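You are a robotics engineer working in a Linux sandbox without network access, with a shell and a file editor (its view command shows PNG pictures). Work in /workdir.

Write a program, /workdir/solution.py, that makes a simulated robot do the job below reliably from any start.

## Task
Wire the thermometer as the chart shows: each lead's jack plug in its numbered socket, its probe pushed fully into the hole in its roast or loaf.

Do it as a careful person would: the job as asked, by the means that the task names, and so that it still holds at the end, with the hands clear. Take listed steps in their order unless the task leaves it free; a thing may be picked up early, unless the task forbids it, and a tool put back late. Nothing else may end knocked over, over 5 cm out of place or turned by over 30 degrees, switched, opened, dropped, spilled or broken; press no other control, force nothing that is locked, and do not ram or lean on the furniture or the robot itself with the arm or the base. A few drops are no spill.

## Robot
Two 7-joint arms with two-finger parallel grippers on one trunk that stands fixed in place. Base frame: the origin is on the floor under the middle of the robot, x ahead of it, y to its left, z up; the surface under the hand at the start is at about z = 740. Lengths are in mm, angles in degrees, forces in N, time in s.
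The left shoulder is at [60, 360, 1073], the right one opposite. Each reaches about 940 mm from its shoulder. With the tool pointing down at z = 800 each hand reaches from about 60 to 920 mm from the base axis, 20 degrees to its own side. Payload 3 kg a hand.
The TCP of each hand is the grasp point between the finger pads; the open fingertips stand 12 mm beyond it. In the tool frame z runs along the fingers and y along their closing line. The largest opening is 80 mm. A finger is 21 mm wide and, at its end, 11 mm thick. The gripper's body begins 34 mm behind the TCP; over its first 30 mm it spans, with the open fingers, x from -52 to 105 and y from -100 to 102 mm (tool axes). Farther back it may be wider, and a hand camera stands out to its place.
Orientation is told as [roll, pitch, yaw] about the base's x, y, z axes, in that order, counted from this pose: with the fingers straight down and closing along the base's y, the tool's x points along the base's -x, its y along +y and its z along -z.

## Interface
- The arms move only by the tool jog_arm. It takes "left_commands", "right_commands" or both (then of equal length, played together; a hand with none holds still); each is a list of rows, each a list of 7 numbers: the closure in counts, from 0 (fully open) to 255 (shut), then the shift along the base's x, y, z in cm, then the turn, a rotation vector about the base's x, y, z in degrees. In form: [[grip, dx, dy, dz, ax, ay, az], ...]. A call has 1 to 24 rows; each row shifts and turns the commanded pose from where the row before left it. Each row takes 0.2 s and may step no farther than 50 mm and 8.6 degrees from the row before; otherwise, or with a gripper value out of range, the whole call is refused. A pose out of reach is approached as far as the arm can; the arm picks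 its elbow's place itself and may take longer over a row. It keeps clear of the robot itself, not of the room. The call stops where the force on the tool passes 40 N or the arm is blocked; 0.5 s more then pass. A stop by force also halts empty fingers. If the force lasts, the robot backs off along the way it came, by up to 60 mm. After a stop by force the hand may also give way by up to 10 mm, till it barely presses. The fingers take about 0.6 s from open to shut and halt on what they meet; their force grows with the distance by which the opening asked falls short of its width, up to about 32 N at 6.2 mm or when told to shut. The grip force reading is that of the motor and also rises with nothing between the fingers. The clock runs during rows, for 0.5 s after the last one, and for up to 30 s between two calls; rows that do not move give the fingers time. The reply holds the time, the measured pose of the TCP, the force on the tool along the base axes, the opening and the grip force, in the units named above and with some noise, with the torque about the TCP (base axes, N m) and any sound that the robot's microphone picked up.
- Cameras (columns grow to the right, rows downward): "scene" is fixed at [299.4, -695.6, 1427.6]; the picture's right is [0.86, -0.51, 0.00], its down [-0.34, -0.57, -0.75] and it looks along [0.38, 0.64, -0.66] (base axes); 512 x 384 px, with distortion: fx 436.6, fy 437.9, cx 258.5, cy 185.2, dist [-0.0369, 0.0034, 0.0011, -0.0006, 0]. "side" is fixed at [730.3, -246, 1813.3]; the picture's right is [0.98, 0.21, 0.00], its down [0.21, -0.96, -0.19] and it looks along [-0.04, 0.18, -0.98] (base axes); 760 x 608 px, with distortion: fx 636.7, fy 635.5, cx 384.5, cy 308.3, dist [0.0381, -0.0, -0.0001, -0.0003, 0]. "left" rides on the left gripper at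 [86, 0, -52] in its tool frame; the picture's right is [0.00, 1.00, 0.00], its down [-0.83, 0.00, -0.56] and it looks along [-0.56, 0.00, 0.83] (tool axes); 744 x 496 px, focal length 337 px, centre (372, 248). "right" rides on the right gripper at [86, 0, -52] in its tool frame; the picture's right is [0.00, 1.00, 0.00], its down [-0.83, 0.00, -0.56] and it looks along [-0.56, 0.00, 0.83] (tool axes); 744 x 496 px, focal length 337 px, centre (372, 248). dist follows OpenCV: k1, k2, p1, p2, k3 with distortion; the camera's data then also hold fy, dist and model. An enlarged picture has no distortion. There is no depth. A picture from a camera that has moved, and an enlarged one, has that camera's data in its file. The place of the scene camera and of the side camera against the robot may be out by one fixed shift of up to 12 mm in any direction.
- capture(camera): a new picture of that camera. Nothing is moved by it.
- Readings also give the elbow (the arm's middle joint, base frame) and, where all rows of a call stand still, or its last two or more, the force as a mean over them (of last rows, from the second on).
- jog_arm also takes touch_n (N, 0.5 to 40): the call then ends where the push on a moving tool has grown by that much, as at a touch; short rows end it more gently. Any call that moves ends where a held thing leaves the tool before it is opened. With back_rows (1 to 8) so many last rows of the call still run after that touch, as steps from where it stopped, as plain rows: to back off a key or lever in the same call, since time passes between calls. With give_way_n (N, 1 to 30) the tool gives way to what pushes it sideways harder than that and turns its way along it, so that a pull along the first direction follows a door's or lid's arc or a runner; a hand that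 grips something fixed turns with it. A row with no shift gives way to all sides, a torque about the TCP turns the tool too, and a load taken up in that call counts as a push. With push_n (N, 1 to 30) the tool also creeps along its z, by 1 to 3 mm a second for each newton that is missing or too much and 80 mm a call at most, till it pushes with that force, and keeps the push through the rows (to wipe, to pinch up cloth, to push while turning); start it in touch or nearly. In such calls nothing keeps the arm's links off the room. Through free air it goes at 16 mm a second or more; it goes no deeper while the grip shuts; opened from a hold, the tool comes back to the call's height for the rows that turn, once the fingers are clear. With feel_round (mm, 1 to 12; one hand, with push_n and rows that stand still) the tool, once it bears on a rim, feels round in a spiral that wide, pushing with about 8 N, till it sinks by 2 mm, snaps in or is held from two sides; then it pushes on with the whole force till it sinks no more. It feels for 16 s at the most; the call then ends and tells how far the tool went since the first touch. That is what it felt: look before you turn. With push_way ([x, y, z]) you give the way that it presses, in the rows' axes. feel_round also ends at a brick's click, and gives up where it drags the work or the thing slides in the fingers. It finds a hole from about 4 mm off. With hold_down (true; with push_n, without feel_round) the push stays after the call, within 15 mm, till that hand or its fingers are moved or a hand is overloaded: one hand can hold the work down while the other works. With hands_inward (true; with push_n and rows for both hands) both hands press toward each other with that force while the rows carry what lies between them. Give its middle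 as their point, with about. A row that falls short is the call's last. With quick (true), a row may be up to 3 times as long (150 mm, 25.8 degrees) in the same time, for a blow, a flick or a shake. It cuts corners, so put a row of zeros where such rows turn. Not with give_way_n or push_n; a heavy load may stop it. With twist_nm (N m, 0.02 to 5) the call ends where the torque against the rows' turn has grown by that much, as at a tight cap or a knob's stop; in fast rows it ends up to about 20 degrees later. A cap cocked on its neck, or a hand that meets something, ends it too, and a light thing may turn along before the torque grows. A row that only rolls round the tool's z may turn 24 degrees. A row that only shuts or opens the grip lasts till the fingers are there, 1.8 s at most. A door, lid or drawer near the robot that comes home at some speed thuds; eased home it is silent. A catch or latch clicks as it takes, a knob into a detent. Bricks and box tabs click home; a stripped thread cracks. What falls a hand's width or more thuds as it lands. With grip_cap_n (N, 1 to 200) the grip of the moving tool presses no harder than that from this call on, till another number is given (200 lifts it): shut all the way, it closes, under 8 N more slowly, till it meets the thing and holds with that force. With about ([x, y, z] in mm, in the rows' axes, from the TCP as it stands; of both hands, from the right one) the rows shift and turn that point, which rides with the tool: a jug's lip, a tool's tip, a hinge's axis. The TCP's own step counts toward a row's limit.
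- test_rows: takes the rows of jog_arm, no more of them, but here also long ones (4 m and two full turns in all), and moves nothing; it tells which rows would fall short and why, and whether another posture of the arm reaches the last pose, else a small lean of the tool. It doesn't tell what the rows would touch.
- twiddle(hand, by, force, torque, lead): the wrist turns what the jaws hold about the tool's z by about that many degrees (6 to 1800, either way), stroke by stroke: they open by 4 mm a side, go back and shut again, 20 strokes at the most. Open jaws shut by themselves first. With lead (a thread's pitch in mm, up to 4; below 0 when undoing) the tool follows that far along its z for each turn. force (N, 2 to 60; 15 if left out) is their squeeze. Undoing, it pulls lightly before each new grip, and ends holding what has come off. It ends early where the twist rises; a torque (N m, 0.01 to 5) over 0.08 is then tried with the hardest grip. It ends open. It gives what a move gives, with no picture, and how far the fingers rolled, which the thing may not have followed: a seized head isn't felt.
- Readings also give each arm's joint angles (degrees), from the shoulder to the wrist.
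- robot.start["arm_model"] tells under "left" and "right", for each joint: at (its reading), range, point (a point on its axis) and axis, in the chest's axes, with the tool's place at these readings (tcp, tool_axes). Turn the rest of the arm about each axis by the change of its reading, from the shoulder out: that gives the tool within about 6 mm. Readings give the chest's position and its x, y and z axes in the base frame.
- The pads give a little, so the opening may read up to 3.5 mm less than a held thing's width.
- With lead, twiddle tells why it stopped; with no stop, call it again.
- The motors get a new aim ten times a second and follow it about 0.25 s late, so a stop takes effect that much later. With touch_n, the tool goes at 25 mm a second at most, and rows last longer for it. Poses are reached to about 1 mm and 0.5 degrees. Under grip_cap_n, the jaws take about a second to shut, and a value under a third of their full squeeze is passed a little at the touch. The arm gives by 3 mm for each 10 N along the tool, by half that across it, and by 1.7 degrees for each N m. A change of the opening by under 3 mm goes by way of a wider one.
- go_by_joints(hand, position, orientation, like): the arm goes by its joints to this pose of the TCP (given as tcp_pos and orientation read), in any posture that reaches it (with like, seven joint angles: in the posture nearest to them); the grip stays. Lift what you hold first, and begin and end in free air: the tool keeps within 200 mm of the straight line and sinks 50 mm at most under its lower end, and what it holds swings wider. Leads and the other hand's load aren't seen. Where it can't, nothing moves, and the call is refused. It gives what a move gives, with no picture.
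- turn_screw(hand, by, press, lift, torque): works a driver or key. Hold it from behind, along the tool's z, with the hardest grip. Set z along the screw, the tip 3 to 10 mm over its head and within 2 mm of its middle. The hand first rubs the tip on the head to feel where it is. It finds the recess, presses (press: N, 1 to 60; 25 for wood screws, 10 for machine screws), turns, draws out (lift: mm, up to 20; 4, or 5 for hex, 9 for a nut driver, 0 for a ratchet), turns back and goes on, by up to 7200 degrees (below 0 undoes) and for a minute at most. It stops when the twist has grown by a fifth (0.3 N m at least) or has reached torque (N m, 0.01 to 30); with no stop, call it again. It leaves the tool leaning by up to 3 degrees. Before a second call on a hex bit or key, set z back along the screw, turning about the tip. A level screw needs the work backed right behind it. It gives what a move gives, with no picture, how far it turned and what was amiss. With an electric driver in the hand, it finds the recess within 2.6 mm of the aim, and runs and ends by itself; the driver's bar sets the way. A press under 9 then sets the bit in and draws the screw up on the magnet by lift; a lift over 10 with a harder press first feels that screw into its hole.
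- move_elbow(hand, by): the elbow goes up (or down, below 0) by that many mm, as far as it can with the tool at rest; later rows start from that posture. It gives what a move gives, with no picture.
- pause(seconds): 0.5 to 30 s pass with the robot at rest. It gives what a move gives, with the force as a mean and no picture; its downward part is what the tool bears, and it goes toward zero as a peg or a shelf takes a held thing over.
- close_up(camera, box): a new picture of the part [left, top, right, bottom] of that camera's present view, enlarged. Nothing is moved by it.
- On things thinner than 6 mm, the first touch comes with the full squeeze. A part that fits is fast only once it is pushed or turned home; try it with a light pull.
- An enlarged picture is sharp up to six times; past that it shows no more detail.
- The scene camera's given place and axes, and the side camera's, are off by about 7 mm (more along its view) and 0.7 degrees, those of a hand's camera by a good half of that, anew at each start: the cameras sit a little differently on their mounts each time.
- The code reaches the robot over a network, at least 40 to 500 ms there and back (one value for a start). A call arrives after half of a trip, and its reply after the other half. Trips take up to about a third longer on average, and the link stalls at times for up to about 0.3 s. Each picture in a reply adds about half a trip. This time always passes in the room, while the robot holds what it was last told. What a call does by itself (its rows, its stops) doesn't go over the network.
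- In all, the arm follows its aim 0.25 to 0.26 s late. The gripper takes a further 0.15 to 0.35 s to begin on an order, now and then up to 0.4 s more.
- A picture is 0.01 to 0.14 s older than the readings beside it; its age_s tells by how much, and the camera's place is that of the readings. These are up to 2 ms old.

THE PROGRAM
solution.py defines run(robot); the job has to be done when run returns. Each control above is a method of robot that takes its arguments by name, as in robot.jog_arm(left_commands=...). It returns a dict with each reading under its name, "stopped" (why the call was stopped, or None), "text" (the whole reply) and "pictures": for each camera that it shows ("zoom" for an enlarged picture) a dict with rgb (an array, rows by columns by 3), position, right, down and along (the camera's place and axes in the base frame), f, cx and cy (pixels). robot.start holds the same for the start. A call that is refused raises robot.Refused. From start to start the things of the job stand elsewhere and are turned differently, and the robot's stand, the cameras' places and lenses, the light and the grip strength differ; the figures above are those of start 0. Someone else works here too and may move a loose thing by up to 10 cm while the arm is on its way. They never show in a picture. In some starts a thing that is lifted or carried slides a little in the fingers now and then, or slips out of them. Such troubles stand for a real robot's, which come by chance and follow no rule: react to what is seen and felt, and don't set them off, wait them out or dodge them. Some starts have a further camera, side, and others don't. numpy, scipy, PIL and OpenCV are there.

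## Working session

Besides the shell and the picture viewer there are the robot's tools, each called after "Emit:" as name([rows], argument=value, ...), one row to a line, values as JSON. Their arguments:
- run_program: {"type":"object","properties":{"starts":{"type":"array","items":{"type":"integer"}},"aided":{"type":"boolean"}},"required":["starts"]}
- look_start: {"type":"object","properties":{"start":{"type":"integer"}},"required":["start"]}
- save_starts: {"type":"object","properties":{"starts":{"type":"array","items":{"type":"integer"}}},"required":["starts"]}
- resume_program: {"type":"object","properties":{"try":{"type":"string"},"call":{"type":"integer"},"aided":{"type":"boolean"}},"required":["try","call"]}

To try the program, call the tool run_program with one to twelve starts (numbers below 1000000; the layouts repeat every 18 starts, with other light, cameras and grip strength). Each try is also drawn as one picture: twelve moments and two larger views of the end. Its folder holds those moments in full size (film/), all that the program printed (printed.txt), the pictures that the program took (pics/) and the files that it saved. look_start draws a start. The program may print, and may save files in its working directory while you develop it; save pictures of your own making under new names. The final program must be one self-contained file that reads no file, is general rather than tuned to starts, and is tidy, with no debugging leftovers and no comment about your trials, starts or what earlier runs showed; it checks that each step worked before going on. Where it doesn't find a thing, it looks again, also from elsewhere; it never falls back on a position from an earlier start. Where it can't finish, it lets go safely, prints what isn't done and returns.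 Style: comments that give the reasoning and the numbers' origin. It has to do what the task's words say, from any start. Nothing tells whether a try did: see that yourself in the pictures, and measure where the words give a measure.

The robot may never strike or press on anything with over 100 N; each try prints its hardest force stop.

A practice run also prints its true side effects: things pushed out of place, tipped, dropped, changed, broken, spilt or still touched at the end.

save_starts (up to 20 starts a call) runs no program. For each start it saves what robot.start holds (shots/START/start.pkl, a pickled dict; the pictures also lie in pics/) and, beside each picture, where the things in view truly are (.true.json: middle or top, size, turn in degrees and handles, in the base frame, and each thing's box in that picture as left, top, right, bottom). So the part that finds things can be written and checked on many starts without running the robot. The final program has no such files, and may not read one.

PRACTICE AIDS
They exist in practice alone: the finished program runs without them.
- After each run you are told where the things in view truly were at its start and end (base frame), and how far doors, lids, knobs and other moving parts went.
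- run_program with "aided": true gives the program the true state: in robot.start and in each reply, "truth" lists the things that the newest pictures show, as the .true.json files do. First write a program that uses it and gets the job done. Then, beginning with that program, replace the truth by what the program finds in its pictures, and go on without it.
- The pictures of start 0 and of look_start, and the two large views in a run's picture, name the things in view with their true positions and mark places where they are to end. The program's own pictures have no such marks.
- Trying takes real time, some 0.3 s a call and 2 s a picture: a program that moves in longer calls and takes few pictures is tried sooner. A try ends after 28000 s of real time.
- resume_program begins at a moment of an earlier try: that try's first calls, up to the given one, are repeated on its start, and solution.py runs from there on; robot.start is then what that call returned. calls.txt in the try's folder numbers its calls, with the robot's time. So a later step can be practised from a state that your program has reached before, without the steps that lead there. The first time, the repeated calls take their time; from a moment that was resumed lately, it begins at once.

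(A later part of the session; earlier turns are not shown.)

```bash
cd /workdir && cat dev/src/c_fix.py
```

```text
# ------------------------------------------------------------------------------- colours

COLOURS = ("blue", "yellow", "green", "red")

# (log red/green, log blue/green) of each food's cut face, and of its icon on the chart.
# Such ratios hardly change with the brightness; the colour cast shifts them by under 0.1.
FOOD_FACES = {"pork roast": (0.48, -0.16), "meat loaf": (0.41, -0.39),
              "bread loaf": (0.28, -0.56), "beef roast": (0.89, -0.19)}
FOOD_ICONS = {"pork roast": (0.35, -0.09), "meat loaf": (0.38, -0.39),
              "bread loaf": (0.24, -0.56), "beef roast": (0.85, -0.1)}


def ratios(rgb):
    log = np.log(np.asarray(rgb, np.float32) + 10)      # the offset tames noise in the dark
    return log[..., 0] - log[..., 1], log[..., 2] - log[..., 1]


def tint(rgb, colour):
    """How surely each pixel has a lead's colour, 0 to 1.

    In the two ratios the wood lies near (0.3, -0.3), blue at (-0.4, 0.5), yellow at
    (0.1, -0.9), green at (-0.65, -0.45) and red at (0.95, -0.1); each ramp lies between
    the colour and both wood and grey."""
    a, b = ratios(rgb)
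    if colour == "blue":
        ramp = (np.minimum(b, 0.6 * (b - a)) - 0.13) / 0.15
    elif colour == "yellow":
        ramp = (-b - np.maximum(1.3 * a, -3 * a) - 0.2) / 0.2
    elif colour == "green":
        ramp = (np.minimum(-a, 0.1 - b) - 0.08) / 0.18
    else:
        ramp = (np.minimum(a + 0.9 * b, a - 0.1) - 0.2) / 0.22
    return np.clip(ramp, 0, 1)


def name_foods(colours, prototypes):
    """Give each of up to four colours its own food; also the worst mismatch."""
    cost = np.linalg.norm(np.column_stack(ratios(colours))[:, None] - list(prototypes.values()), axis=2)
    rows, columns = linear_sum_assignment(cost ** 2)
    return [list(prototypes)[c] for c in columns], cost[rows, columns].max()


# ----------------------------------------------------------------------------- the chart

def read_chart(view):
    """[(colour, food)] for sockets 1 to 4, or None.

    The chart's rows are numbered from the top.  Each draws a lead on white paper as two
    blocks of its colour joined by a thin line, with the food's icon beyond the second."""
    # The camera's "down" is the room's up, so the picture is turned round to be upright.
    rgb = np.ascontiguousarray(view.rgb[::-1, ::-1])
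    paper = (np.hypot(*ratios(rgb)) < 0.33).astype(np.float32)
    drawings = []
    for colour in COLOURS:
        mask = cv2.morphologyEx((tint(rgb, colour) > 0.6).astype(np.uint8), cv2.MORPH_OPEN, np.ones((7, 3)))
        _, _, boxes, middles = cv2.connectedComponentsWithStats(mask)
        blocks = [(middle, box[2]) for box, middle in zip(boxes[1:], middles[1:])
                  if box[4] > 0.6 * box[2] * box[3]
                  and sample(paper, middle + [[0, 0.5 * box[3] + 3], [0, -0.5 * box[3] - 3]]).min() > 0.5]
        drawings.append([(a, b - a) for (a, width), (b, other) in itertools.permutations(blocks, 2)
                         if 0.5 < width / other < 2 and 2.5 * width < b[0] - a[0] < 9 * width
                         and abs(b[1] - a[1]) < 0.25 * (b[0] - a[0])][:12])

    def disorder(rows):
        """The four drawings are alike and evenly stacked."""
        starts, spans = np.array(sorted(rows, key=lambda row: row[0][1])).transpose(1, 0, 2)
        return (np.ptp(spans, axis=0) + np.ptp(np.diff(starts, axis=0), axis=0)).sum() / spans[0, 0]

    rows = min(itertools.product(*drawings), key=disorder, default=None)
    if rows is None or disorder(rows) > 0.6:
        return None
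    # The icon's lower half has the colour of the food's inside; its middle lies about
    # half the blocks' spacing beyond the second block.
    patch = np.array(list(itertools.product(np.linspace(1.35, 1.7, 41), (0.04, 0.07, 0.1))))
    icons = [np.percentile(sample(rgb, start + patch @ [span, [-span[1], span[0]]]), 20, axis=0)
             for start, span in rows]       # the darker pixels: white strings cross one icon
    foods, mismatch = name_foods(icons, FOOD_ICONS)
    if mismatch > 0.45:
        return None
    return [(COLOURS[k], foods[k]) for k in np.argsort([start[1] for start, _ in rows])]


# --------------------------------------------------------------------- sockets and holes

SOCKET_HEIGHT, HOLE_HEIGHT = TABLE + 47, TABLE + 44.5   # both measured by triangulation
THERMOMETER_TOP, FOOD_TOP = TABLE + 128, TABLE + 105    # likewise; no food is taller
SOCKET_OFFSETS = np.array([57.0, 19.0, -19.0, -57.0])   # sockets 1 to 4, to the left
RING_RADIUS = 8.2                                       # the light ring round a socket
HOLE_RADIUS = 2.3                                       # the dark of a food's hole
HOLE_SPACING = 140.0                                    # between the two foods of a tin


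class Target:
    """A socket or a hole: its mouth and the heading into it."""

    def __init__(self, at, yaw):
        self.at, self.yaw = np.array(at, float), float(yaw)

    @property
    def axes(self):
        return frame(self.yaw)


def circle(left, radius, light_inside):
    """Marks along a circle on an upright face.  A mark is a point of an edge (ahead, left,
    up from the target) and the way from the edge's dark side to its light one."""
    angles = np.linspace(0, 2 * np.pi, 60, endpoint=False)
    spokes = np.column_stack([0 * angles, np.cos(angles), np.sin(angles)])
    return np.stack([radius * spokes + [0, left, 0], -spokes if light_inside else spokes], 1)


def rings(offsets):
    return np.concatenate([circle(left, RING_RADIUS, True) for left in offsets])


HOLE = circle(0, HOLE_RADIUS, False)
DISPLAY = np.array([[(0, y, z), (0, 0, way)] for y in np.linspace(-68, 68, 24) for z, way in ((34.6, 1), (71.3, -1))]
                   + [[(0, 73.3 * side, z), (0, -side, 0)] for z in np.linspace(39, 67, 12) for side in (1, -1)])


def fit_marks(view, target, marks, spread, reach, hidden=None):
    """Refine a target from the edges on its upright face.

    `spread`: how far it may be out (ahead, left, up, heading); `reach`: mm to search.
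    Returns the target, the share of the marks in sight that lie on edges, and their number."""
    grey = blur(np.log(view.rgb.max(2) + 20.0), 0.8)

    def moved(x):
        return Target(target.at + target.axes @ x[:3], target.yaw + x[3])

    def pixels(x, across=0.0, keep=slice(None)):
        there = moved(x)
        return view.project(there.at + (marks[keep, 0] + across * marks[keep, 1]) @ there.axes.T)

    def in_sight(*uvs):
        return np.all([view.shows(uv, 3) & (hidden is None or sample(hidden, uv) == 0) for uv in uvs], 0)

    # Slide the marks over the picture first: the edge fit only finds its way from near by.
    steps = np.arange(-reach, reach + 0.1, 0.5)
    slides = np.array(list(itertools.product([0], steps, steps)))
    shifts = (view.project(target.at + slides @ target.axes.T) - view.project(target.at))[:, None]
    score = -0.05 * np.linalg.norm(slides, axis=1)
    for band in (0.6, 1.3):
        dark, light = (pixels(np.zeros(4), across) + shifts for across in (-band, band))
        score += (np.clip(sample(grey, light) - sample(grey, dark), -0.5, 0.5) * in_sight(dark, light)).sum(1)

    def outline(x):
        keep = in_sight(pixels(x, -0.5), pixels(x, 0.5))
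        return lambda p: pixels(p, 0, keep), unit(pixels(x, 0.5, keep) - pixels(x, 0, keep)), None

    reaches = [max(2, k * view.scale(target.at)) for k in (1.2, 0.7, 0.4)]
    x, quality = fit_edges(outline, lambda uv, _: np.diff(sample(grey, uv)) / 0.08,
                           np.r_[slides[score.argmax()], 0], np.array(spread, float), reaches)
    return moved(x), quality, quality * len(outline(x)[1])


def find_thermometer(view, free):
    """The middle of the row of sockets, or None; `free` are the offsets of the empty ones.

    The face's pattern (light rings under a light display, on a dark case) is tried at every
    place and heading within the arms' reach; the best is refined on its edges."""
    ring = [(y + dy, dz) for y in free for dy, dz in ((5, 0), (-5, 0), (0, 5), (0, -5))]
    light = ring + [(y, z) for y in (-69, -22, 22, 69) for z in (40, 66)]
    dark = [(y, z) for y in (-76, -38, 0, 38, 76) for z in (10, 29)] + [(y, -15) for y in free]
    dark += [(y, z) for y in (-79, 79) for z in (40, 60)] + [(y, 76) for y in (-50, 0, 50)]
    pattern = np.array([(0, y, z) for y, z in light + dark], float)
    hidden = finger_mask(view, 80)
    grey = blur(np.log(view.rgb.min(2) + 20.0), 1.0)
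    grey[hidden > 0] = np.median(grey)
    places = grid(np.arange(620, 900, 4), view.eye[1] + np.arange(-320, 320, 3), [SOCKET_HEIGHT])
    best, found = 0.35, None        # the rings are over twice as bright as the case
    for yaw in range(-30, 31, 5):
        values = sample(grey, view.project(places[:, None] + pattern @ frame(yaw).T))
        lights, darks = np.split(values, [len(light)], axis=1)
        # The darkest light points against the lightest dark ones, allowing a few hidden.
        score = np.percentile(lights, 20, axis=1) - np.percentile(darks, 80, axis=1)
        score += 0.3 * (lights.mean(1) - darks.mean(1))
        if score.max() > best:
            best, found = score.max(), Target(places[score.argmax()], yaw)
    if found is None:
        return None
    for _ in range(2):
        found, quality, _ = fit_marks(view, found, np.concatenate([rings(free), DISPLAY]), (8, 8, 1.5, 8), 3, hidden)
    return found if quality > 0.5 else None


def find_holes(view):
    """[(place, colour of the face)] of the dark spots on evenly coloured food."""
    grey = np.log(view.rgb.max(2) + 10.0)
    size = HOLE_RADIUS * view.f / np.hypot(230, view.eye[2] - HOLE_HEIGHT)
    spots = blur(grey, 1.6 * size) - blur(grey, 0.6 * size)
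    peaks = np.argwhere((spots > 0.1) & (spots == cv2.dilate(spots, np.ones((9, 9)))))[:, ::-1]
    spokes, holes = HOLE[::4, 1], []
    for uv in peaks:
        at = view.meet(uv, UP * HOLE_HEIGHT, UP)
        if not view.eye[0] + 100 < at[0] < 920:
            continue
        around = sample(view.rgb, view.project(at + np.concatenate([6 * spokes, 10 * spokes])))
        colour = np.median(around, 0)
        level = np.log(around.max(1) + 10.0)
        if np.ptp(level) < 0.4 and level.min() - grey[uv[1], uv[0]] > 0.25 and ratios(colour)[0] > 0.12:
            hole, quality, _ = fit_marks(view, Target(at, 0), HOLE, (9, 9, 0.05, 0.1), 1)
            if quality > 0.6:
                holes.append((hole.at, colour))
    return holes


def pair_holes(holes):
    """The two holes of one tin as [(target, colour)], or None.  Both foods stand with
    their cut faces in one plane, so the line between the holes gives the heading."""
    def misfit(pair):
        across = pair[0][0] - pair[1][0]
        return abs(np.linalg.norm(across) - HOLE_SPACING) + 1000 * (across[1] < 0.7 * HOLE_SPACING)

    pair = min(itertools.permutations(holes, 2), key=misfit, default=None)
    if pair is None or misfit(pair) > 15:
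        return None
    yaw = heading(pair[0][0] - pair[1][0]) - 90
    return [(Target(at, yaw), colour) for at, colour in pair]
```

```bash
cd /workdir && cat dev/src/d_ends.py dev/src/e_robot.py
```

```text
# ------------------------------------------------------------------- the ends of a lead

class Shape:
    """A lead's end: an eight-sided coloured body with a metal point ahead and a black boot
    behind.  The sizes were measured in the pictures."""

    def __init__(self, name, body, radius, point):
        self.name, self.body, self.radius, self.point = name, body, radius, point

        def sections(sides, *radii):
            angles = np.arange(sides) * 2 * np.pi / sides
            return np.array([(x, r * np.cos(a), r * np.sin(a)) for x, r in radii for a in angles])

        # Corners about the body's middle, x toward the point.
        self.corners = sections(8, (-body / 2, radius), (body / 2, radius))
        self.boot = sections(16, (-body / 2, 3.97), (-body / 2 - 8, 2.6))
        self.lying = TABLE + radius - 0.3       # height of the axis on the table


PLUG = Shape("plug", body=28, radius=6.32, point=14)
PROBE = Shape("probe", body=44, radius=7.33, point=48)
CABLE_RADIUS = 1.9
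LEAD_REACH = 430        # between the bodies' middles, with slack left in the 490 mm of cable


class End:
    """A plug or a probe at a pose: `at` is the middle of its body."""

    def __init__(self, colour, shape, at, axes):
        self.colour, self.shape, self.at, self.axes = colour, shape, np.array(at, float), axes

    def __str__(self):
        return f"{self.colour} {self.shape.name}"

    @property
    def key(self):
        return self.colour, self.shape

    @property
    def way(self):
        return self.axes[:, 0]

    @property
    def yaw(self):
        return heading(self.way)

    @property
    def nose_up(self):
        return np.degrees(np.arcsin(self.way[2]))

    @property
    def tip(self):
        return self.at + self.way * (self.shape.body / 2 + self.shape.point)

    def place(self, local):
        return self.at + local @ self.axes.T

    def distance(self, points):
        """From its outline to points, seen from above; zero on or under it."""
        half = self.shape.body / 2
        ahead, left, _ = np.moveaxis((points - self.at) @ frame(self.yaw), -1, 0)
        return np.min([np.hypot(np.clip(ahead, rear, front) - ahead, np.maximum(np.abs(left) - radius, 0))
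                       for rear, front, radius in ((-half, half, self.shape.radius), (-half - 8, 0, 3.5),
                                                   (0, half + self.shape.point, 2))], 0)

    def spine(self):
        """Points along its axis, from the boot to the point."""
        half = self.shape.body / 2
        return self.place(grid(np.arange(-half - 8, half + self.shape.point + 1, 4), [0], [0]))

    def posed(self, at, axes):
        return End(self.colour, self.shape, at, axes)

    def out_of(self, origin, axes):
        """A pose told in a frame (the tool's), now told in the base frame."""
        return self.posed(origin + axes @ self.at, axes @ self.axes)

    def into(self, origin, axes):
        return self.posed((self.at - origin) @ axes, axes.T @ self.axes)


def blackness(rgb):
    return np.clip((115 - rgb.max(2).astype(np.float32)) / 50, 0, 1)


def fit_end(view, end, spread, reach, hidden):
    """Fit the outlines of an end's body and boot to a picture.

    `spread`: how far `end` may be out (ahead, left, up in mm; heading, nose up in degrees);
    `reach`: mm to search across the line of sight.  Returns the end and the fit's quality."""
    scale = view.scale(end.at)
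    coloured = blur(tint(view.rgb, end.colour), 0.7)
    black = blur(blackness(view.rgb), 0.7) * (1 - coloured)
    layers = np.dstack([coloured, black])
    shades = blur(np.log(view.rgb + 20.0), 0.7)
    level = frame(end.yaw)

    def moved(x):
        rotation = turn(UP * x[3]) @ turn(-level[:, 1] * x[4])
        return end.posed(end.at + level @ x[:3], rotation @ end.axes @ turn([x[5], 0, 0]))

    def silhouette(x):
        """Points of both outlines in the end's own frame, with normals and the part's number."""
        there, parts = moved(x), []
        for label, corners in enumerate((end.shape.corners, end.shape.boot)):
            uv = view.project(there.place(corners)).astype(np.float32)
            hull = cv2.convexHull(uv, returnPoints=False)[:, 0]
            for a, b in zip(hull, np.roll(hull, -1)):
                side = uv[b] - uv[a]
                count = int(np.linalg.norm(side) / scale + 0.5)     # a point to the mm
                for share in (np.arange(count) + 0.5) / max(count, 1):
                    parts.append(np.r_[corners[a] + share * (corners[b] - corners[a]), side[1], -side[0], label])
        parts = np.array(parts)
        points, normals, labels = parts[:, :3], unit(parts[:, 3:5]), parts[:, 5].astype(int)
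        uv = view.project(there.place(points))
        # The nearer part covers the other's outline, and the cable covers both.
        boot_nearer = (view.eye - there.place(end.shape.boot[0])) @ there.way < 0
        cable = np.array([(x - end.shape.body / 2, y, z) for x in (-7, -18) for y in (-2, 2) for z in (-2, 2)])
        keep = np.ones(len(uv), bool)
        for cover, covered in ((end.shape.boot, labels == 0), (cable, labels >= 0)) if boot_nearer else (
                (end.shape.corners, labels == 1), (cable, labels == 1)):
            hull = cv2.convexHull(view.project(there.place(cover)).astype(np.float32))
            keep &= ~covered | [cv2.pointPolygonTest(hull, (float(u), float(v)), False) < 0 for u, v in uv]
        return points[keep], normals[keep], labels[keep]

    def in_sight(uv):
        return view.shows(uv, 2) & (sample(hidden, uv) == 0)

    def pick(values, labels):
        """Each outline point's own layer: colour for the body, black for the boot."""
        return np.where(labels == 0, values[..., 0], values[..., 1])

    # Slide the outline over the picture first: the edge fit only finds its way from near by.
    points, normals, labels = silhouette(np.zeros(6))
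    sight = unit(end.at - view.eye)
    across = unit(np.cross(sight, view.axes[:, 1]))
    steps = np.linspace(-reach, reach, 2 * int(min(reach / 0.5, 30)) + 1)
    slides = np.array(list(itertools.product(steps, steps))) @ [across, np.cross(sight, across)]
    uv = view.project(end.place(points) + slides[:, None])
    inner, outer = (uv + normals * max(1.5, scale) * s for s in (-1, 1))
    fill = pick(sample(layers, inner), labels) * in_sight(inner)
    spill = pick(sample(layers, outer), labels) * in_sight(outer)
    start = np.r_[slides[((fill - spill) @ np.where(labels == 0, 1, 0.5)).argmax()] @ level, 0, 0, 0]

    def outline(x):
        points, normals, labels = silhouette(x)
        keep = in_sight(view.project(moved(x).place(points)) + normals * 0.4 * scale)
        return lambda p: view.project(moved(p).place(points[keep])), normals[keep], labels[keep]

    def strength(uv, labels):
        """A change of shade counts where the part's colour ends."""
        layer = pick(sample(layers, uv), labels[:, None])
        layer = np.pad(layer, ((0, 0), (2, 2)), mode="edge")
        change = np.linalg.norm(np.diff(sample(shades, uv), axis=1), axis=2)
        return np.clip(layer[:, :-5] - layer[:, 5:], 0, 1) * change / 0.1

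    reaches = [max(2.0, k * scale) for k in (2.0, 1.5, 1.0, 0.7, 0.4, 0.4)]
    x, quality = fit_edges(outline, strength, start, np.r_[spread, 20.0], reaches)
    return moved(x), quality


# ------------------------------------------------------------------ room for the hand

class Block:
    """An upright box on the table that the hand must keep off: `ahead` is its range along
    the target's heading, `half` its half width."""

    def __init__(self, name, target, ahead, half, top):
        self.name, self.axes, self.top = name, target.axes, top
        self.middle = np.r_[target.at[:2], TABLE] + self.axes[:, 0] * np.mean(ahead)
        self.half = np.array([np.ptp(ahead) / 2, half, top - TABLE])

    def distance(self, points):
        """Of the nearest point; below zero where one is inside."""
        out = np.abs((points - self.middle) @ self.axes) - self.half
        return (np.linalg.norm(np.maximum(out, 0), axis=1) + np.minimum(out.max(1), 0)).min()

    def corners(self):
        return self.middle + np.array(list(itertools.product((-1, 1), (-1, 1), (0, 1)))) * self.half @ self.axes.T


def box_points(*ranges):
    return np.array(list(itertools.product(*(np.linspace(a, b, int((b - a) / 11) + 2) for a, b in ranges))))


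# The gripper in the tool frame, found by touching the table with it at many tilts: the wide
# body, a narrow housing that stands out opposite the camera, and the camera.
GRIPPER = np.concatenate([box_points((-24, 24), (-102, 102), (-100, -34)),
                          box_points((-52.5, -24), (-20, 20), (-100, -45)),
                          box_points((76, 98), (-25, 25), (-80, -44))])


def clearance(tcp, tool, opening, blocks):
    """The least distance between the hand at this pose and the blocks."""
    finger = np.concatenate(FINGER + [(FINGER[1] + FINGER[1][::-1]) / 2]) + [0, opening / 2, 0]
    points = tcp + np.concatenate([GRIPPER, finger, finger * [1, -1, 1]]) @ tool.T
    return min(block.distance(points) for block in blocks)


# ------------------------------------------------------------- the table seen from above

class Survey:
    """The table in front of the roasts, from one picture by each hand."""

    def __init__(self, views, blocks, homes):
        """`homes` are the ends that should be seated; `seated` keeps those that are."""
        self.views, self.maps = views, []
        self.seated = [end for end in homes if any(self.shows_seated(view, end) for view in views)]
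        for view in views:
            hidden = finger_mask(view, 80)
            for block in blocks:        # the foods have the leads' colours too
                fill_hull(hidden, view.project(block.corners()))
            maps = {colour: tint(view.rgb, colour) * (1 - hidden) for colour in COLOURS}
            for end in self.seated:
                body = np.zeros_like(hidden)
                fill_hull(body, view.project(end.place(end.shape.corners * [1.5, 1.8, 1.8])))
                maps[end.colour] *= 1 - body
            # The wood's hue varies by 0.15; floor, board and tins differ from it by 0.3 or more.
            hue = blur(np.dstack(ratios(view.rgb)), 1)
            under = grid(np.arange(540, 700, 10), view.eye[1] + np.arange(-150, 150, 10), [TABLE])
            other = np.linalg.norm(hue - np.median(sample(hue, view.project(under)), 0), axis=2) > 0.22
            self.maps.append(dict(maps, hidden=hidden, black=blackness(view.rgb) * (1 - hidden),
                                  covered=(other * (1 - hidden)).astype(np.float32)))
        # The table's front edge: coming from the robot, where the wood begins.
        self.middle = np.mean([view.eye[1] for view in views])
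        xs = np.arange(420, 640, 2.0)
        covered = self.at("covered", grid(xs, self.middle + np.arange(-350, 350, 10), [TABLE]))
        self.edge = xs[(covered.reshape(len(xs), -1).mean(1) < 0.5).argmax()]

    @staticmethod
    def shows_seated(view, end):
        """Whether the rear of its body, which is not seen against the food, is about in place."""
        rear = end.place(grid(np.arange(2, 13) - end.shape.body / 2, (-4, 0, 4), [0]))
        uv = view.project(rear + grid(np.arange(-8, 9, 4), np.arange(-8, 9, 2), [0])[:, None])
        return (sample(tint(view.rgb, end.colour), uv) * view.shows(uv)).mean(1).max() > 0.7

    def nearest(self, points):
        return np.argmin([np.abs(points[..., 1] - view.eye[1]) for view in self.views], 0)

    def at(self, name, points):
        """A map's values (a lead's colour, or "covered": not bare wood) at points."""
        uv = [view.project(points) for view in self.views]
        return np.choose(self.nearest(points), [np.where(view.shows(at), sample(maps[name], at), name == "covered")
                                                for maps, view, at in zip(self.maps, self.views, uv)])

    def foreign(self, colour, points):
        """Whether other leads lie at these points, 0 to 1."""
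        return np.max([self.at(other, points) for other in COLOURS if other != colour], 0)

    def trace(self, end):
        """[(point, heading)] every 10 mm along the cable behind an end, as far as it shows."""
        at, yaw = end.place(np.array([-end.shape.body / 2 - 8, 0, 0])), end.yaw + 180
        at[2], found, misses = TABLE + 3, [], 0
        bends = np.arange(-40, 41, 5)
        while misses < 3 and len(found) < 20:       # another cable may cross it
            ways = np.array([frame(yaw + bend)[:, 0] for bend in bends])
            share = self.at(end.colour, at + ways[:, None] * np.arange(4, 17, 2)[:, None]).mean(1)
            best = (share - 0.003 * np.abs(bends)).argmax()
            at, yaw = at + 10 * ways[best], yaw + bends[best]
            misses = 0 if share[best] > 0.45 else misses + 1
            if not misses:
                found.append((at, yaw))
        return found

    def guesses(self, colour, shape):
        """[(score, end)]: the best places for this end, best first."""
        xs, ys = np.arange(self.edge - 20, 860, 2.0), self.middle + np.arange(-490, 490, 2.0)
        places = np.stack(np.meshgrid(xs, ys, [shape.lying], indexing="ij"), -1)[:, :, 0]
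        flat = self.at(colour, places)
        # Wider than a cable (3.8 mm), yet no large patch such as a board, and with wood near it.
        places = places[(cv2.blur(flat, (5, 5)) > 0.55) & (cv2.blur(flat, (19, 19)) < 0.6)
                        & (cv2.blur(self.at("covered", places), (35, 35)) < 0.7)]
        half, r = shape.body / 2, shape.radius
        parts = [grid(np.linspace(2 - half, half - 2, 9), (-0.55 * r, 0, 0.55 * r), [0]),   # the body
                 grid(np.linspace(-half, half, 7), (-r - 3.5, r + 3.5), [0]),               # beside it
                 grid([half + 3, half + 6, -half - 3], (-4, 4), (-r, r)),                   # past its ends
                 grid([-half - 3, -half - 5, -half - 7], [0], [0]),                         # the boot
                 grid([-half - 13, -half - 18], (-3, -1, 1, 3), [-2])]                      # the cable
        cuts = np.cumsum([len(part) for part in parts])[:-1]
        found = []
        for k, view in enumerate(self.views):
            own = places[self.nearest(places) == k]
            for yaw in range(0, 360 * bool(len(own)), 8):
                uv = view.project(own[:, None] + np.concatenate(parts) @ frame(yaw).T)
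                body, beside, past, boot, cable = np.split(sample(self.maps[k][colour], uv), cuts, axis=1)
                boot = (sample(self.maps[k]["black"], uv[:, cuts[2]:cuts[3]]) * (1 - boot)).max(1)
                # Seen aslant, either the top or the bottom rim of an end face lengthens the body.
                past = past.reshape(len(own), -1, 2).min(2).mean(1)
                score = (2 * body.mean(1) - 1 - 0.5 * beside.mean(1) - past
                         + 0.3 * boot + 0.2 * cable.reshape(len(own), 2, -1).max(2).mean(1))
                found += [(score[i], own[i], yaw) for i in np.argsort(-score)[:40] if score[i] > 0.3]
        best = []
        for score, at, yaw in sorted(found, key=lambda f: -f[0]):
            if len(best) < 3 and all(np.linalg.norm(at - other.at) > 25 for _, other in best):
                best.append((score, End(colour, shape, at, frame(yaw))))
        return best

    def find(self, colour, shapes, doubted):
        """The loose ends of one lead; one that can't be seen is left out.  `doubted` are
        earlier finds that a close look did not bear out."""
        def worth(choice):
            ends = [end for _, end in choice if end]
            clash = len(ends) == 2 and np.linalg.norm(ends[0].at - ends[1].at) < 16
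            doubts = sum(end.key == other.key and np.linalg.norm(end.at - other.at) < 15
                         for end in ends for other in doubted)
            return sum(score for score, _ in choice) - 9 * clash - 0.3 * doubts

        # An end in full view scores about 1.4, a half hidden one 1; a raised cable up to 0.6.
        options = [self.guesses(colour, shape) + [(0.7, None)] for shape in shapes]
        ends = []
        for _, end in max(itertools.product(*options), key=worth):
            if end:
                k = self.nearest(end.at)
                ends.append(fit_end(self.views[k], end, (3, 3, 1, 5, 3), 1, self.maps[k]["hidden"])[0])
        return ends


# ----------------------------------------------------------------------------- the robot

def tool_pose(yaw, lean, roll=0.0):
    """The tool's axes with the fingers leaning ahead by `lean` toward the heading `yaw`,
    rolled about that heading.  The camera then looks along the heading from behind."""
    return frame(yaw, 0, roll) @ frame(0, lean) @ FINGERS_DOWN


class Hand:
    """One arm with its gripper and camera."""

    def __init__(self, robot, name, latest):
        self.robot, self.name, self.latest = robot, name, latest
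        self.mount = np.zeros(6)
        self.grip = self.counts(self.opening)
        self.heard = ""             # the sounds since this was last emptied

    def read(self, *keys):
        """The first of these readings that the last reply gave."""
        return next(self.latest[f"{self.name}_{key}"] for key in keys if f"{self.name}_{key}" in self.latest)

    @property
    def tcp(self):
        return np.array(self.read("tcp_pos"), float)

    @property
    def tool(self):
        return Rotation.from_euler("xyz", self.read("orientation"), degrees=True).as_matrix() @ FINGERS_DOWN

    @property
    def opening(self):
        return float(self.read("gripper_width"))

    @staticmethod
    def counts(opening):
        return int(np.clip(round(255 * (1 - opening / 80)), 0, 255))

    def play(self, steps, **options):
        """Send steps [dx, dy, dz (mm), turn (degrees)]; the reply of the last call."""
        rows = [[self.grip, *(float(v) / 10 for v in s[:3]), *map(float, s[3:])] for s in steps]
        for first in range(0, len(rows), 24):
            try:
                reply = self.robot.jog_arm(**{self.name + "_commands": rows[first:first + 24]}, **options)
            except self.robot.Refused as refusal:
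                raise Trouble(f"a move was refused ({refusal})")
            self.latest.pop(f"{self.name}_mean force", None)
            self.latest.update(reply)
            self.heard += str(reply.get("heard") or "")
            if "left the tool" in (reply["stopped"] or ""):
                raise Trouble("it slipped out of the fingers")
            if reply["stopped"]:
                break
        return reply

    def shift(self, by, rotation=(0, 0, 0), step=45.0, settle=0, **options):
        """A straight move from where the hand is.  Long moves ease in and out, since the
        arm lags behind its aim and would otherwise still be swinging at the end."""
        whole = np.r_[by, rotation].astype(float)
        rows = max(np.linalg.norm(whole[:3]) / step, np.linalg.norm(whole[3:]) / min(8.0, step / 3), 1e-6)
        if rows <= 1 or step < 5:
            shares = np.ones(int(np.ceil(rows)))
        else:
            shares = np.r_[0.5, np.ones(int(np.ceil(rows - 1))), 0.5, 0.2]
        steps = np.outer(shares / shares.sum(), whole)
        return self.play(list(steps) + [np.zeros(6)] * settle, **options)

    def go(self, position, tool=None, **options):
        rotation = (0, 0, 0) if tool is None else turn_between(self.tool, tool)
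        return self.shift(position - self.tcp, rotation, **options)

    def open_to(self, opening, **options):
        self.grip = self.counts(opening)
        return self.play([np.zeros(6)] * 2, **options)

    def picture(self, box=None):
        if box is None:
            reply = self.robot.capture(camera=self.name)
        else:
            reply = self.robot.close_up(camera=self.name, box=[int(round(v)) for v in box])
        self.heard += str(reply.get("heard") or "")
        return next(iter(reply["pictures"].values()))

    def look(self, box=None):
        return View(self.picture(box), self.mount)

    def look_at(self, point, width):
        """An enlarged picture, `width` pixels of the whole one wide, about a point."""
        local = ((point - self.tcp) @ self.tool - CAMERA_AT - self.mount[:3]) @ CAMERA_AXES
        size = np.array([width, width * PICTURE[1] / PICTURE[0]])
        corner = np.clip(PICTURE / 2 + FOCAL * local[:2] / local[2] - size / 2, 0, PICTURE - size)
        return self.look([*corner, *(corner + size)])

    def aim_camera(self, eye, lean):
        tool = tool_pose(0, lean)
        self.go(np.array(eye, float) - tool @ CAMERA_AT, tool, settle=1)

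    def force(self):
        """The force on the tool, as a mean over rows that stand still."""
        self.play([np.zeros(6)] * 4)
        return np.array(self.read("mean force", "wrist_force"), float)

    def reaches(self, poses):
        """Whether the arm can go through these poses from where it is."""
        path = [(self.tcp, self.tool)] + poses
        rows = [[self.grip, *map(float, (b - a) / 10), *map(float, turn_between(ra, rb))]
                for (a, ra), (b, rb) in zip(path, path[1:])]
        try:
            reply = self.robot.test_rows(**{self.name + "_commands": rows})
        except self.robot.Refused:
            return False
        return f"{self.name} hand would fall short" not in reply
```

```bash
cd /workdir && cat dev/src/f_skills.py
```

```text
# -------------------------------------------------------------------------- taking an end

# How an end is held: from above and behind, the fingers leaning toward the point so that
# the camera sees along it.  `lean`: as far as the camera stays off the cable (plug), or
# less, so that the needle shows beyond the handle (probe).  `back`: the TCP's place behind
# the body's middle, which leaves the housing short of the face that the end goes into.
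# `held`: the opening read with it in the grip (the pads give by about 1.5 mm).
GRIPS = {PLUG: dict(lean=25, back=10, held=(9.3, 12.2)), PROBE: dict(lean=16, back=12, held=(11.3, 14.2))}
FINGERTIPS_DOWN = TABLE + 15    # the TCP's height when the leaning fingertips meet the table
UPRIGHT_DOWN = TABLE + 12.5     # and when they point straight down
CARRY = TABLE + 75              # above the seated ends (55), low enough to drag the lead little
ABOVE_ALL = TABLE + 160         # the fingertips clear the thermometer (128)
RAKE_LEAN = 23                  # leaning so, the housing stands only 31 mm ahead of the TCP


def open_for(radius):
    """3 mm of play on each side: more would only gather the cables that lie beside it."""
    return 2 * radius + 6.5


def grasp_pose(end):
    """The TCP and the tool's axes for a lying end, fingertips on the table."""
    grip = GRIPS[end.shape]
    tcp = end.at - frame(end.yaw)[:, 0] * grip["back"]
    return np.r_[tcp[:2], FINGERTIPS_DOWN], tool_pose(end.yaw, grip["lean"])


def from_above(tcp, tool):
    """The poses by which the hand comes down to one on the table."""
    return [(np.r_[tcp[:2], ABOVE_ALL], tool), (tcp, tool)]


def come_down(hand, tcp, tool, height):
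    """To `height` over a pose on the table; guarded, since things may have been moved."""
    hand.go(*from_above(tcp, tool)[0])
    # A mere jolt can stop it once.
    if all(hand.go(tcp + UP * height, tool, step=5, settle=2, touch_n=6)["stopped"] for _ in range(2)):
        raise Awkward("the hand met something on its way down")


def touch_down(hand, depth):
    """Down till the hand bears on something, at most `depth`; the height reached."""
    hand.shift(-UP * depth, step=0.6, touch_n=3)
    return hand.tcp[2]


def cable_beside(view, colour, radius, at, yaw):
    """Whether another lead lies so near a body that fingers closing at `at` would gather it."""
    across = radius + np.arange(6)
    ground = np.r_[at[:2], TABLE + 2] + grid(np.arange(-10, 11, 2), np.r_[across, -across], [0]) @ frame(yaw).T
    return sum(sample(tint(view.rgb, other), view.project(ground)).sum() for other in COLOURS if other != colour) > 10


def close_at(hand, floor, leeway, over_cable):
    """Down till the fingertips touch, which on the bare table is at the height `floor` (to
    1.5 mm), and shut them: if need be so far above it that they pass over a cable (3.8 mm)."""
    above = touch_down(hand, hand.tcp[2] - floor + 5) - floor
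    if above > leeway:
        raise Awkward("a finger landed on something")
    if over_cable:
        hand.shift(UP * (4.5 if above < 2 else 1), settle=1)
    hand.open_to(0)


def grasp(hand, end):
    """Close the fingers on a lying end; its likely pose in the tool frame."""
    hand.grip = hand.counts(open_for(end.shape.radius))
    come_down(hand, *grasp_pose(end), 45)

    # Close in on it by its own picture: it may have been moved, and the arm is only good to 2 mm.
    hover = 14
    for reach, spread in [(14, (5, 6, 1.5, 6, 4))] + [(4, (2, 3, 1.5, 3, 3))] * 4:
        view = hand.look_at(end.at, 330)
        end, quality = fit_end(view, end, spread, reach, finger_mask(view, hand.opening))
        if quality < 0.4:
            raise NotThere("it is not where it was seen")
        tcp, tool = grasp_pose(end)
        off, twist = tcp + UP * hover - view.tcp, turn_between(view.tool, tool)
        ahead, left, up = off @ frame(end.yaw)
        if abs(ahead) < 2 and abs(left) < 1.2 and abs(up) < 5 and abs(twist[2]) < 3:
            break
        if hand.shift(off, twist, step=5, settle=2, touch_n=6)["stopped"]:
            raise Awkward("the hand met something above it")

    # A fingertip may come to rest on a cable and still grip well.
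    close_at(hand, FINGERTIPS_DOWN, 6.5, cable_beside(view, end.colour, end.shape.radius, tcp, end.yaw))
    held = end.into(hand.tcp, hand.tool)
    low, high = GRIPS[end.shape]["held"]
    if not low < hand.opening < high:
        raise Awkward(f"the fingers closed to {hand.opening:.1f} mm")
    # Closing has centred it between the pads and turned it along them.
    return held.posed(held.at * [1, 0, 1], along_pads(unit(held.way * [1, 0, 1])))


def along_pads(way):
    """Axes in the tool frame with x along `way` and y along the closing line."""
    up = unit(np.cross(way, [0, 1, 0]))
    return np.column_stack([way, np.cross(up, way), up])


def see_held(hand, held):
    """The held end's pose in the tool frame, measured anew, and the picture."""
    if hand.opening < GRIPS[held.shape]["held"][0] - 2:
        raise Trouble("it is no longer in the fingers")
    view = hand.look_at(held.out_of(hand.tcp, hand.tool).place(np.array([8.0, 0, 0])), 300)
    hidden = finger_mask(view, hand.opening)
    best, quality = None, 0
    # It may have slid along the pads or tipped between them since it was last seen.
    for slide, tip in ((0, 0), (0, 9), (0, -9), (6, 0), (-6, 0), (0, 20), (0, -20), (6, 12), (6, -12)):
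        guess = held.posed(held.at + held.way * slide, turn([0, tip, 0]) @ held.axes).out_of(view.tcp, view.tool)
        fitted, score = fit_end(view, guess, (4, 1.5, 3, 2, 8), 4, hidden)
        if score > quality:
            best, quality = fitted, score
        if quality > 0.7:
            break
    if quality < 0.45:
        raise Trouble("it can't be made out in the fingers")
    return best.into(view.tcp, view.tool), view


def carry(hand, position, tool):
    """A move with a lead in the hand.  It stops before a caught lead can drag anything far."""
    if hand.go(position, tool, step=20, touch_n=8)["stopped"]:
        raise Trouble("it caught on something while it was carried")


def set_down(hand, height):
    """Lower what is held till the TCP is at `height` or it bears on something."""
    hand.go(np.r_[hand.tcp[:2], height], step=4, touch_n=4)


def put_back(hand, trail):
    """Undo a failed attempt: back through the poses of `trail`, and down onto the table."""
    try:
        for position, tool in trail[:0:-1]:
            carry(hand, position, tool)
    except Trouble as trouble:
        print("  laid down short of its place:", trouble)
    set_down(hand, trail[0][0][2] + 2)


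# ------------------------------------------------------------------ making room for a grip

def rake(hand, pose, distance):
    """Draw what lies under the shut fingertips toward the robot."""
    hand.grip = hand.counts(1.5)
    come_down(hand, *pose, 16)
    if touch_down(hand, 21) > FINGERTIPS_DOWN + 14:
        raise Awkward("the fingers landed on something")
    hand.shift([-distance, 0, 0], step=4, push_n=2, push_way=[0, 0, -1])
    hand.shift([4, 0, 30], step=15)


def lay_aside(hand, colour, radius, path):
    """Pinch a lead's body or cable at the first pose of `path` and lay it down under the last."""
    (tcp, tool), spot = path[0], np.r_[path[0][0][:2], TABLE + radius]
    hand.grip = hand.counts(open_for(radius))
    come_down(hand, tcp, tool, 18)
    for _ in range(3):              # centre the fingers on the band of its colour
        view = hand.look_at(spot, 330)
        sideways = np.arange(-9, 9.1, 0.5)
        band = spot + grid(np.arange(-5, 6), np.linspace(-radius, radius, 5), [0]) @ tool.T
        share = sample(tint(view.rgb, colour), view.project(band + np.outer(sideways, tool[:, 1])[:, None])).mean(1)
        if share.max() < 0.45:
            raise NotThere("it is not where it was seen")
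        spot = spot + tool[:, 1] * sideways[share > 0.9 * share.max()].mean()
        off = (spot - view.tcp) @ tool[:, 1]
        if abs(off) < 1.2:
            break
        hand.shift(off * tool[:, 1], step=5, settle=2)
    close_at(hand, UPRIGHT_DOWN, 1.3 * radius,
             radius > CABLE_RADIUS and cable_beside(view, colour, radius, spot, heading(tool[:, 0])))
    if hand.opening < 0.35 * radius:
        raise Awkward("the fingers closed on nothing")
    try:
        for position, tool in path[1:]:
            carry(hand, position, tool)
    finally:
        set_down(hand, UPRIGHT_DOWN + 3)
        hand.open_to(open_for(radius) + 2)


# -------------------------------------------------------------------------- putting it in

def holding_pose(held, target, gap, roll, nose_up=0):
    """The TCP and tool axes that put the held end in line, its point `gap` short of the mouth."""
    tool = frame(target.yaw, nose_up, roll) @ along_pads(held.way).T
    return target.at - target.axes[:, 0] * gap - tool @ held.tip, tool


def room_at_face(held, target, inside, roll, nose_up=0):
    """What is left between the hand and the face when the point is `inside` the mouth."""
    face = Block("face", target, (0, 50), 60, THERMOMETER_TOP if held.shape is PLUG else FOOD_TOP)
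    return clearance(*holding_pose(held, target, -inside, roll, nose_up), 2 * held.shape.radius, [face])


def entry_tilt(held, target, roll):
    """The drag of its cable may tip an end in the fingers.  It is then offered nose up by as
    much as lets the point well in before the hand's housing meets the face."""
    inside = 0.4 * held.shape.point
    tilt = next((a for a in range(13) if room_at_face(held, target, inside, roll, a) > 1), None)
    if tilt is None:
        raise Trouble("it has slid or tipped too far in the fingers")
    return tilt


def pad_centre(held):
    """The point of the held end's axis that lies midway between the pads' edges."""
    return held.at - held.way * held.at[0] / held.way[0]


def tipped(held, angle):
    """The held end after the hand has leant back by `angle` about the pads."""
    centre, rotation = pad_centre(held), turn([0, angle, 0])
    return held.posed(centre + rotation @ (held.at - centre), rotation @ held.axes)


class Insertion:
    """Brings a held end into its socket or hole, watching both in one picture: whatever is
    wrong with the camera's pose then shifts them alike.

    A subclass gives the `marks` of the mouth, the `least_marks` that must show, and `put_in`."""

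    def __init__(self, hand, held, target, roll):
        self.hand, self.held, self.target, self.roll = hand, held, target, roll
        self.way = target.axes[:, 0]
        self.rest = hand.force()
        hand.heard = ""

    def depth(self):
        return self.hand.tcp @ self.way

    def end(self):
        return self.held.out_of(self.hand.tcp, self.hand.tool)

    def hidden(self, view):
        """The pixels in which the face does not show."""
        hidden = finger_mask(view, self.hand.opening)
        fill_hull(hidden, view.project(self.held.out_of(view.tcp, view.tool).place(self.held.shape.corners)))
        return hidden

    def measure(self, reach):
        """The mouth as seen from the point (ahead, left, up) and the turn still to make,
        or None if the mouth does not show."""
        self.held, view = see_held(self.hand, self.held)
        seen, quality, marks = fit_marks(view, self.target, self.marks, (0.5, 5, 5, 0.1), reach, self.hidden(view))
        if quality < 0.5 or marks < self.least_marks:
            return None
        self.target = seen
        tool = holding_pose(self.held, seen, 0, self.roll, entry_tilt(self.held, seen, self.roll))[1]
        return (seen.at - self.held.out_of(view.tcp, view.tool).tip) @ seen.axes, turn_between(view.tool, tool)

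    def sight(self, reach):
        """Measure; if the end itself covers the mouth, look over it from lower down."""
        for _ in range(3):
            seen = self.measure(reach)
            if seen is not None:
                return seen
            self.hand.shift(-3 * (self.way + UP), step=2, settle=2, touch_n=4)
            reach = 14
        raise Trouble("its place is not where it was seen")

    def line_up(self, stages, reach=4):
        """For each stage (gap, below, within) set the point `gap` before the mouth and `below`
        it, to `within` across the way.  Returns the gap reached."""
        mouth, twist = self.sight(reach)
        for gap, below, within in stages:
            for _ in range(8):
                off, twisted = mouth - [gap, 0, below], np.linalg.norm(twist) > 1.5
                if np.hypot(*off[1:]) < within and abs(off[0]) < 2 and not twisted:
                    break
                off[0] *= abs(off[0]) > 1
                lever = self.hand.tool @ self.held.tip
                self.hand.shift(self.target.axes @ off + lever - turn(twist * twisted) @ lever, twist * twisted,
                                step=2, settle=2, touch_n=4)
                mouth, twist = self.sight(4)
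                within *= 1.15      # the joints' play may keep it hunting
            else:
                raise Trouble("it could not be lined up")
        return mouth[0]

    def feel(self, distance):
        """Creep ahead; whether something was touched.  The stop comes 0.25 s late and the arm
        gives 1 mm for 2.3 N: at 3.5 mm a second the push stays under the 4.5 N that would
        slide a roast in its tin."""
        return bool(self.hand.shift(self.way * distance, step=0.7, touch_n=2.5)["stopped"])

    def enter(self, goal):
        """Feel on toward the depth `goal`.  A rub in the mouth stops the hand like the face
        does, but lets it get on afterwards.  Returns the depth reached."""
        before = -np.inf
        while before + 1.5 < self.depth() < goal - 1.5:
            before = self.depth()
            self.feel(goal - before)
        return self.depth()

    def touching_face(self):
        """The point is on the face: take its depth over into the target, and return the hand's."""
        self.target = Target(self.target.at + self.way * ((self.end().tip - self.target.at) @ self.way), self.target.yaw)
        return self.depth()

    def give_way(self, load):
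        """Yield to the sideways part of a load, which would add friction, tip the end in the
        fingers or slide the work.  Returns whether there was any to speak of."""
        side = load - self.way * (load @ self.way)
        if np.linalg.norm(side) > 1.3:
            self.hand.shift(np.clip(side / 3, -1, 1), settle=1)
        return np.linalg.norm(side) > 1.3

    def lean_needed(self):
        """How far the hand has to lean back about the pads to push the end home before its
        housing meets the face."""
        self.held = see_held(self.hand, self.held)[0]
        for angle in range(0, 35, 2):
            if room_at_face(tipped(self.held, angle), self.target, self.held.shape.point, self.roll) > 5:
                return angle
        raise Trouble("it is held too near its point")

    def straighten(self, angle):
        """With the point held by the mouth, ease the grip and move the hand so that the end
        lies level and the hand leans back by `angle` more."""
        hand = self.hand
        for _ in range(3):
            if not self.give_way(hand.force() - self.rest):
                break
        goal = tipped(self.held, angle)
        tool = holding_pose(goal, self.target, 0, self.roll)[1]
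        back = max(0, (self.end().tip - self.target.at) @ self.way) / 2     # the middle of what is inside stays
        position = hand.tcp + hand.tool @ (self.held.tip - back * self.held.way) - tool @ (goal.tip - back * goal.way)
        try:
            hand.play([np.zeros(6)] * 4, grip_cap_n=2)
            hand.go(position, tool, step=3, settle=2)
        finally:
            hand.play([np.zeros(6)] * 4, grip_cap_n=200)
        self.held = goal

    def push(self, goal, stride):
        """Push on in strides, to the depth `goal` at most; whether the snap was heard."""
        hand, shoves = self.hand, 0
        while self.depth() < goal and shoves < 4:
            reply = hand.play([np.r_[self.way * stride / 4, 0, 0, 0]] * 4 + [np.zeros(6)] * 4)
            load = np.array(hand.read("mean force", "wrist_force")) - self.rest
            if "snap" not in hand.heard:
                self.give_way(load)
            if "snap" in hand.heard or load @ self.way < -14 or reply["stopped"]:
                break
            shoves += load @ self.way < -7.5        # from there on a tin or the thermometer slides
        return "snap" in hand.heard

    def push_home(self, goal, stride):
        # At the full lean the camera looks along the end and can't judge its tilt, so that last
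        # step is kept short enough to be taken blind.
        angle = self.lean_needed()
        if angle > 14:
            self.straighten(angle - 8)
            angle = self.lean_needed()
        self.straighten(angle)
        if not self.push(goal, stride):
            # It may be canted in its mouth; in an eased grip it settles in line.
            self.hand.shift(-3 * self.way, step=1, settle=1)
            self.straighten(0)
            if not self.push(self.depth() + 4 * stride + 6, stride):
                raise Trouble("it did not snap home")

    def run(self):
        """Seat the end, or else draw it out again.  Returns the mouth, where it then is."""
        start = self.depth()
        try:
            self.put_in()
        except Trouble:
            self.hand.shift(-self.way * max(0, self.depth() - start), step=5, touch_n=12)
            raise
        return Target(self.end().tip - self.way * self.held.shape.point, self.target.yaw)


class PlugInsertion(Insertion):
    """`socket` is the place in the row, from 0; `free` are the offsets of the empty sockets."""

    least_marks = 12

    def __init__(self, hand, held, target, roll, socket, free):
        super().__init__(hand, held, target, roll)
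        self.socket, self.marks = socket, rings(free - SOCKET_OFFSETS[socket])

    def hidden(self, view):
        leads = sum(tint(view.rgb, colour) for colour in COLOURS) > 0.8     # cables and seated plugs
        return super().hidden(view) | leads

    def check_socket(self):
        """All rings look alike and the thermometer may have been moved, so count along the row."""
        view = self.hand.look()
        hidden = self.hidden(view)
        scores = [np.prod(fit_marks(view, self.target, rings(SOCKET_OFFSETS - own), (3, 2, 2, 4), 2, hidden)[1:])
                  for own in SOCKET_OFFSETS]
        if max(scores) > scores[self.socket] + 15:      # a ring in full view has 60 marks
            raise Trouble("it stands before another socket")

    def put_in(self):
        hand = self.hand
        # The pin hides behind the body and depth shows poorly from behind, so the face is
        # felt first, on the ring under the mouth.
        gap = self.line_up([(14, 4.5, 3), (7, 4.5, 1.5)], reach=12)
        self.check_socket()
        if not self.feel(gap + 9):
            raise Trouble("the thermometer's face was not met")
        face = self.touching_face()
        hand.shift(-3 * self.way, settle=1)
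        self.line_up([(3, 0, 0.9)])
        # The joints' play shifts the pin by a mm or so at each reversal, as much as the mouth
        # forgives.  After a miss it stays on the ring and is slid over into the mouth, farther
        # each time to take up that play.
        for extra in (0, 0.3, 0.6, 0.6, 0.9, 0.9):
            if self.enter(face + 8) > face + 3:
                self.push(face + 4.5, 2)    # past its tapered nose, so that the mouth holds it
                return self.push_home(face + PLUG.point + 5, 2)
            across = self.target.axes[:, 1:] @ self.sight(4)[0][1:]
            hand.shift(across + extra * unit(across), step=0.4, settle=3, push_n=2, push_way=self.way.tolist())
        raise Trouble("the pin did not find the socket")


class ProbeInsertion(Insertion):
    marks = HOLE
    least_marks = 26    # a short arc of so small a hole is too easily found in the edges of the fingers

    def hidden(self, view):
        hidden = super().hidden(view)
        needle = grid((0, PROBE.body / 2 + PROBE.point), (-1.8, 1.8), (-1.5, 1.5))
        fill_hull(hidden, view.project(self.held.out_of(view.tcp, view.tool).place(needle)))
        return hidden

    def stir(self, radius):
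        """Circle once with the point under a light push, so that it slips off the mouth's rim."""
        path = np.pad(circle(0, radius, False)[np.r_[0:60:6, 0], 0], ((1, 1), (0, 0))) @ self.target.axes.T
        self.hand.play([np.r_[step, 0, 0, 0] for step in np.diff(path, axis=0)], push_n=3, push_way=self.way.tolist())

    def put_in(self):
        stages, reach = [(18, 3, 2), (7, 0, 0.8)], 12
        for _ in range(3):
            face = self.line_up(stages, reach) + self.depth()
            # The needle hides the hole by the time it touches, so the last mm or two are felt.
            for radius in (0, 1.2, 2, 3):
                if radius:
                    self.stir(radius)
                if self.enter(face + 18) > face + 10:
                    # The food may slide up to 20 mm, till it meets the back of its tin.
                    return self.push_home(face + PROBE.point + 26, 5)
            self.touching_face()
            self.hand.shift(-10 * self.way, step=4, settle=1)
            stages, reach = stages[-1:], 5
        raise Trouble("the needle did not find the hole")
```

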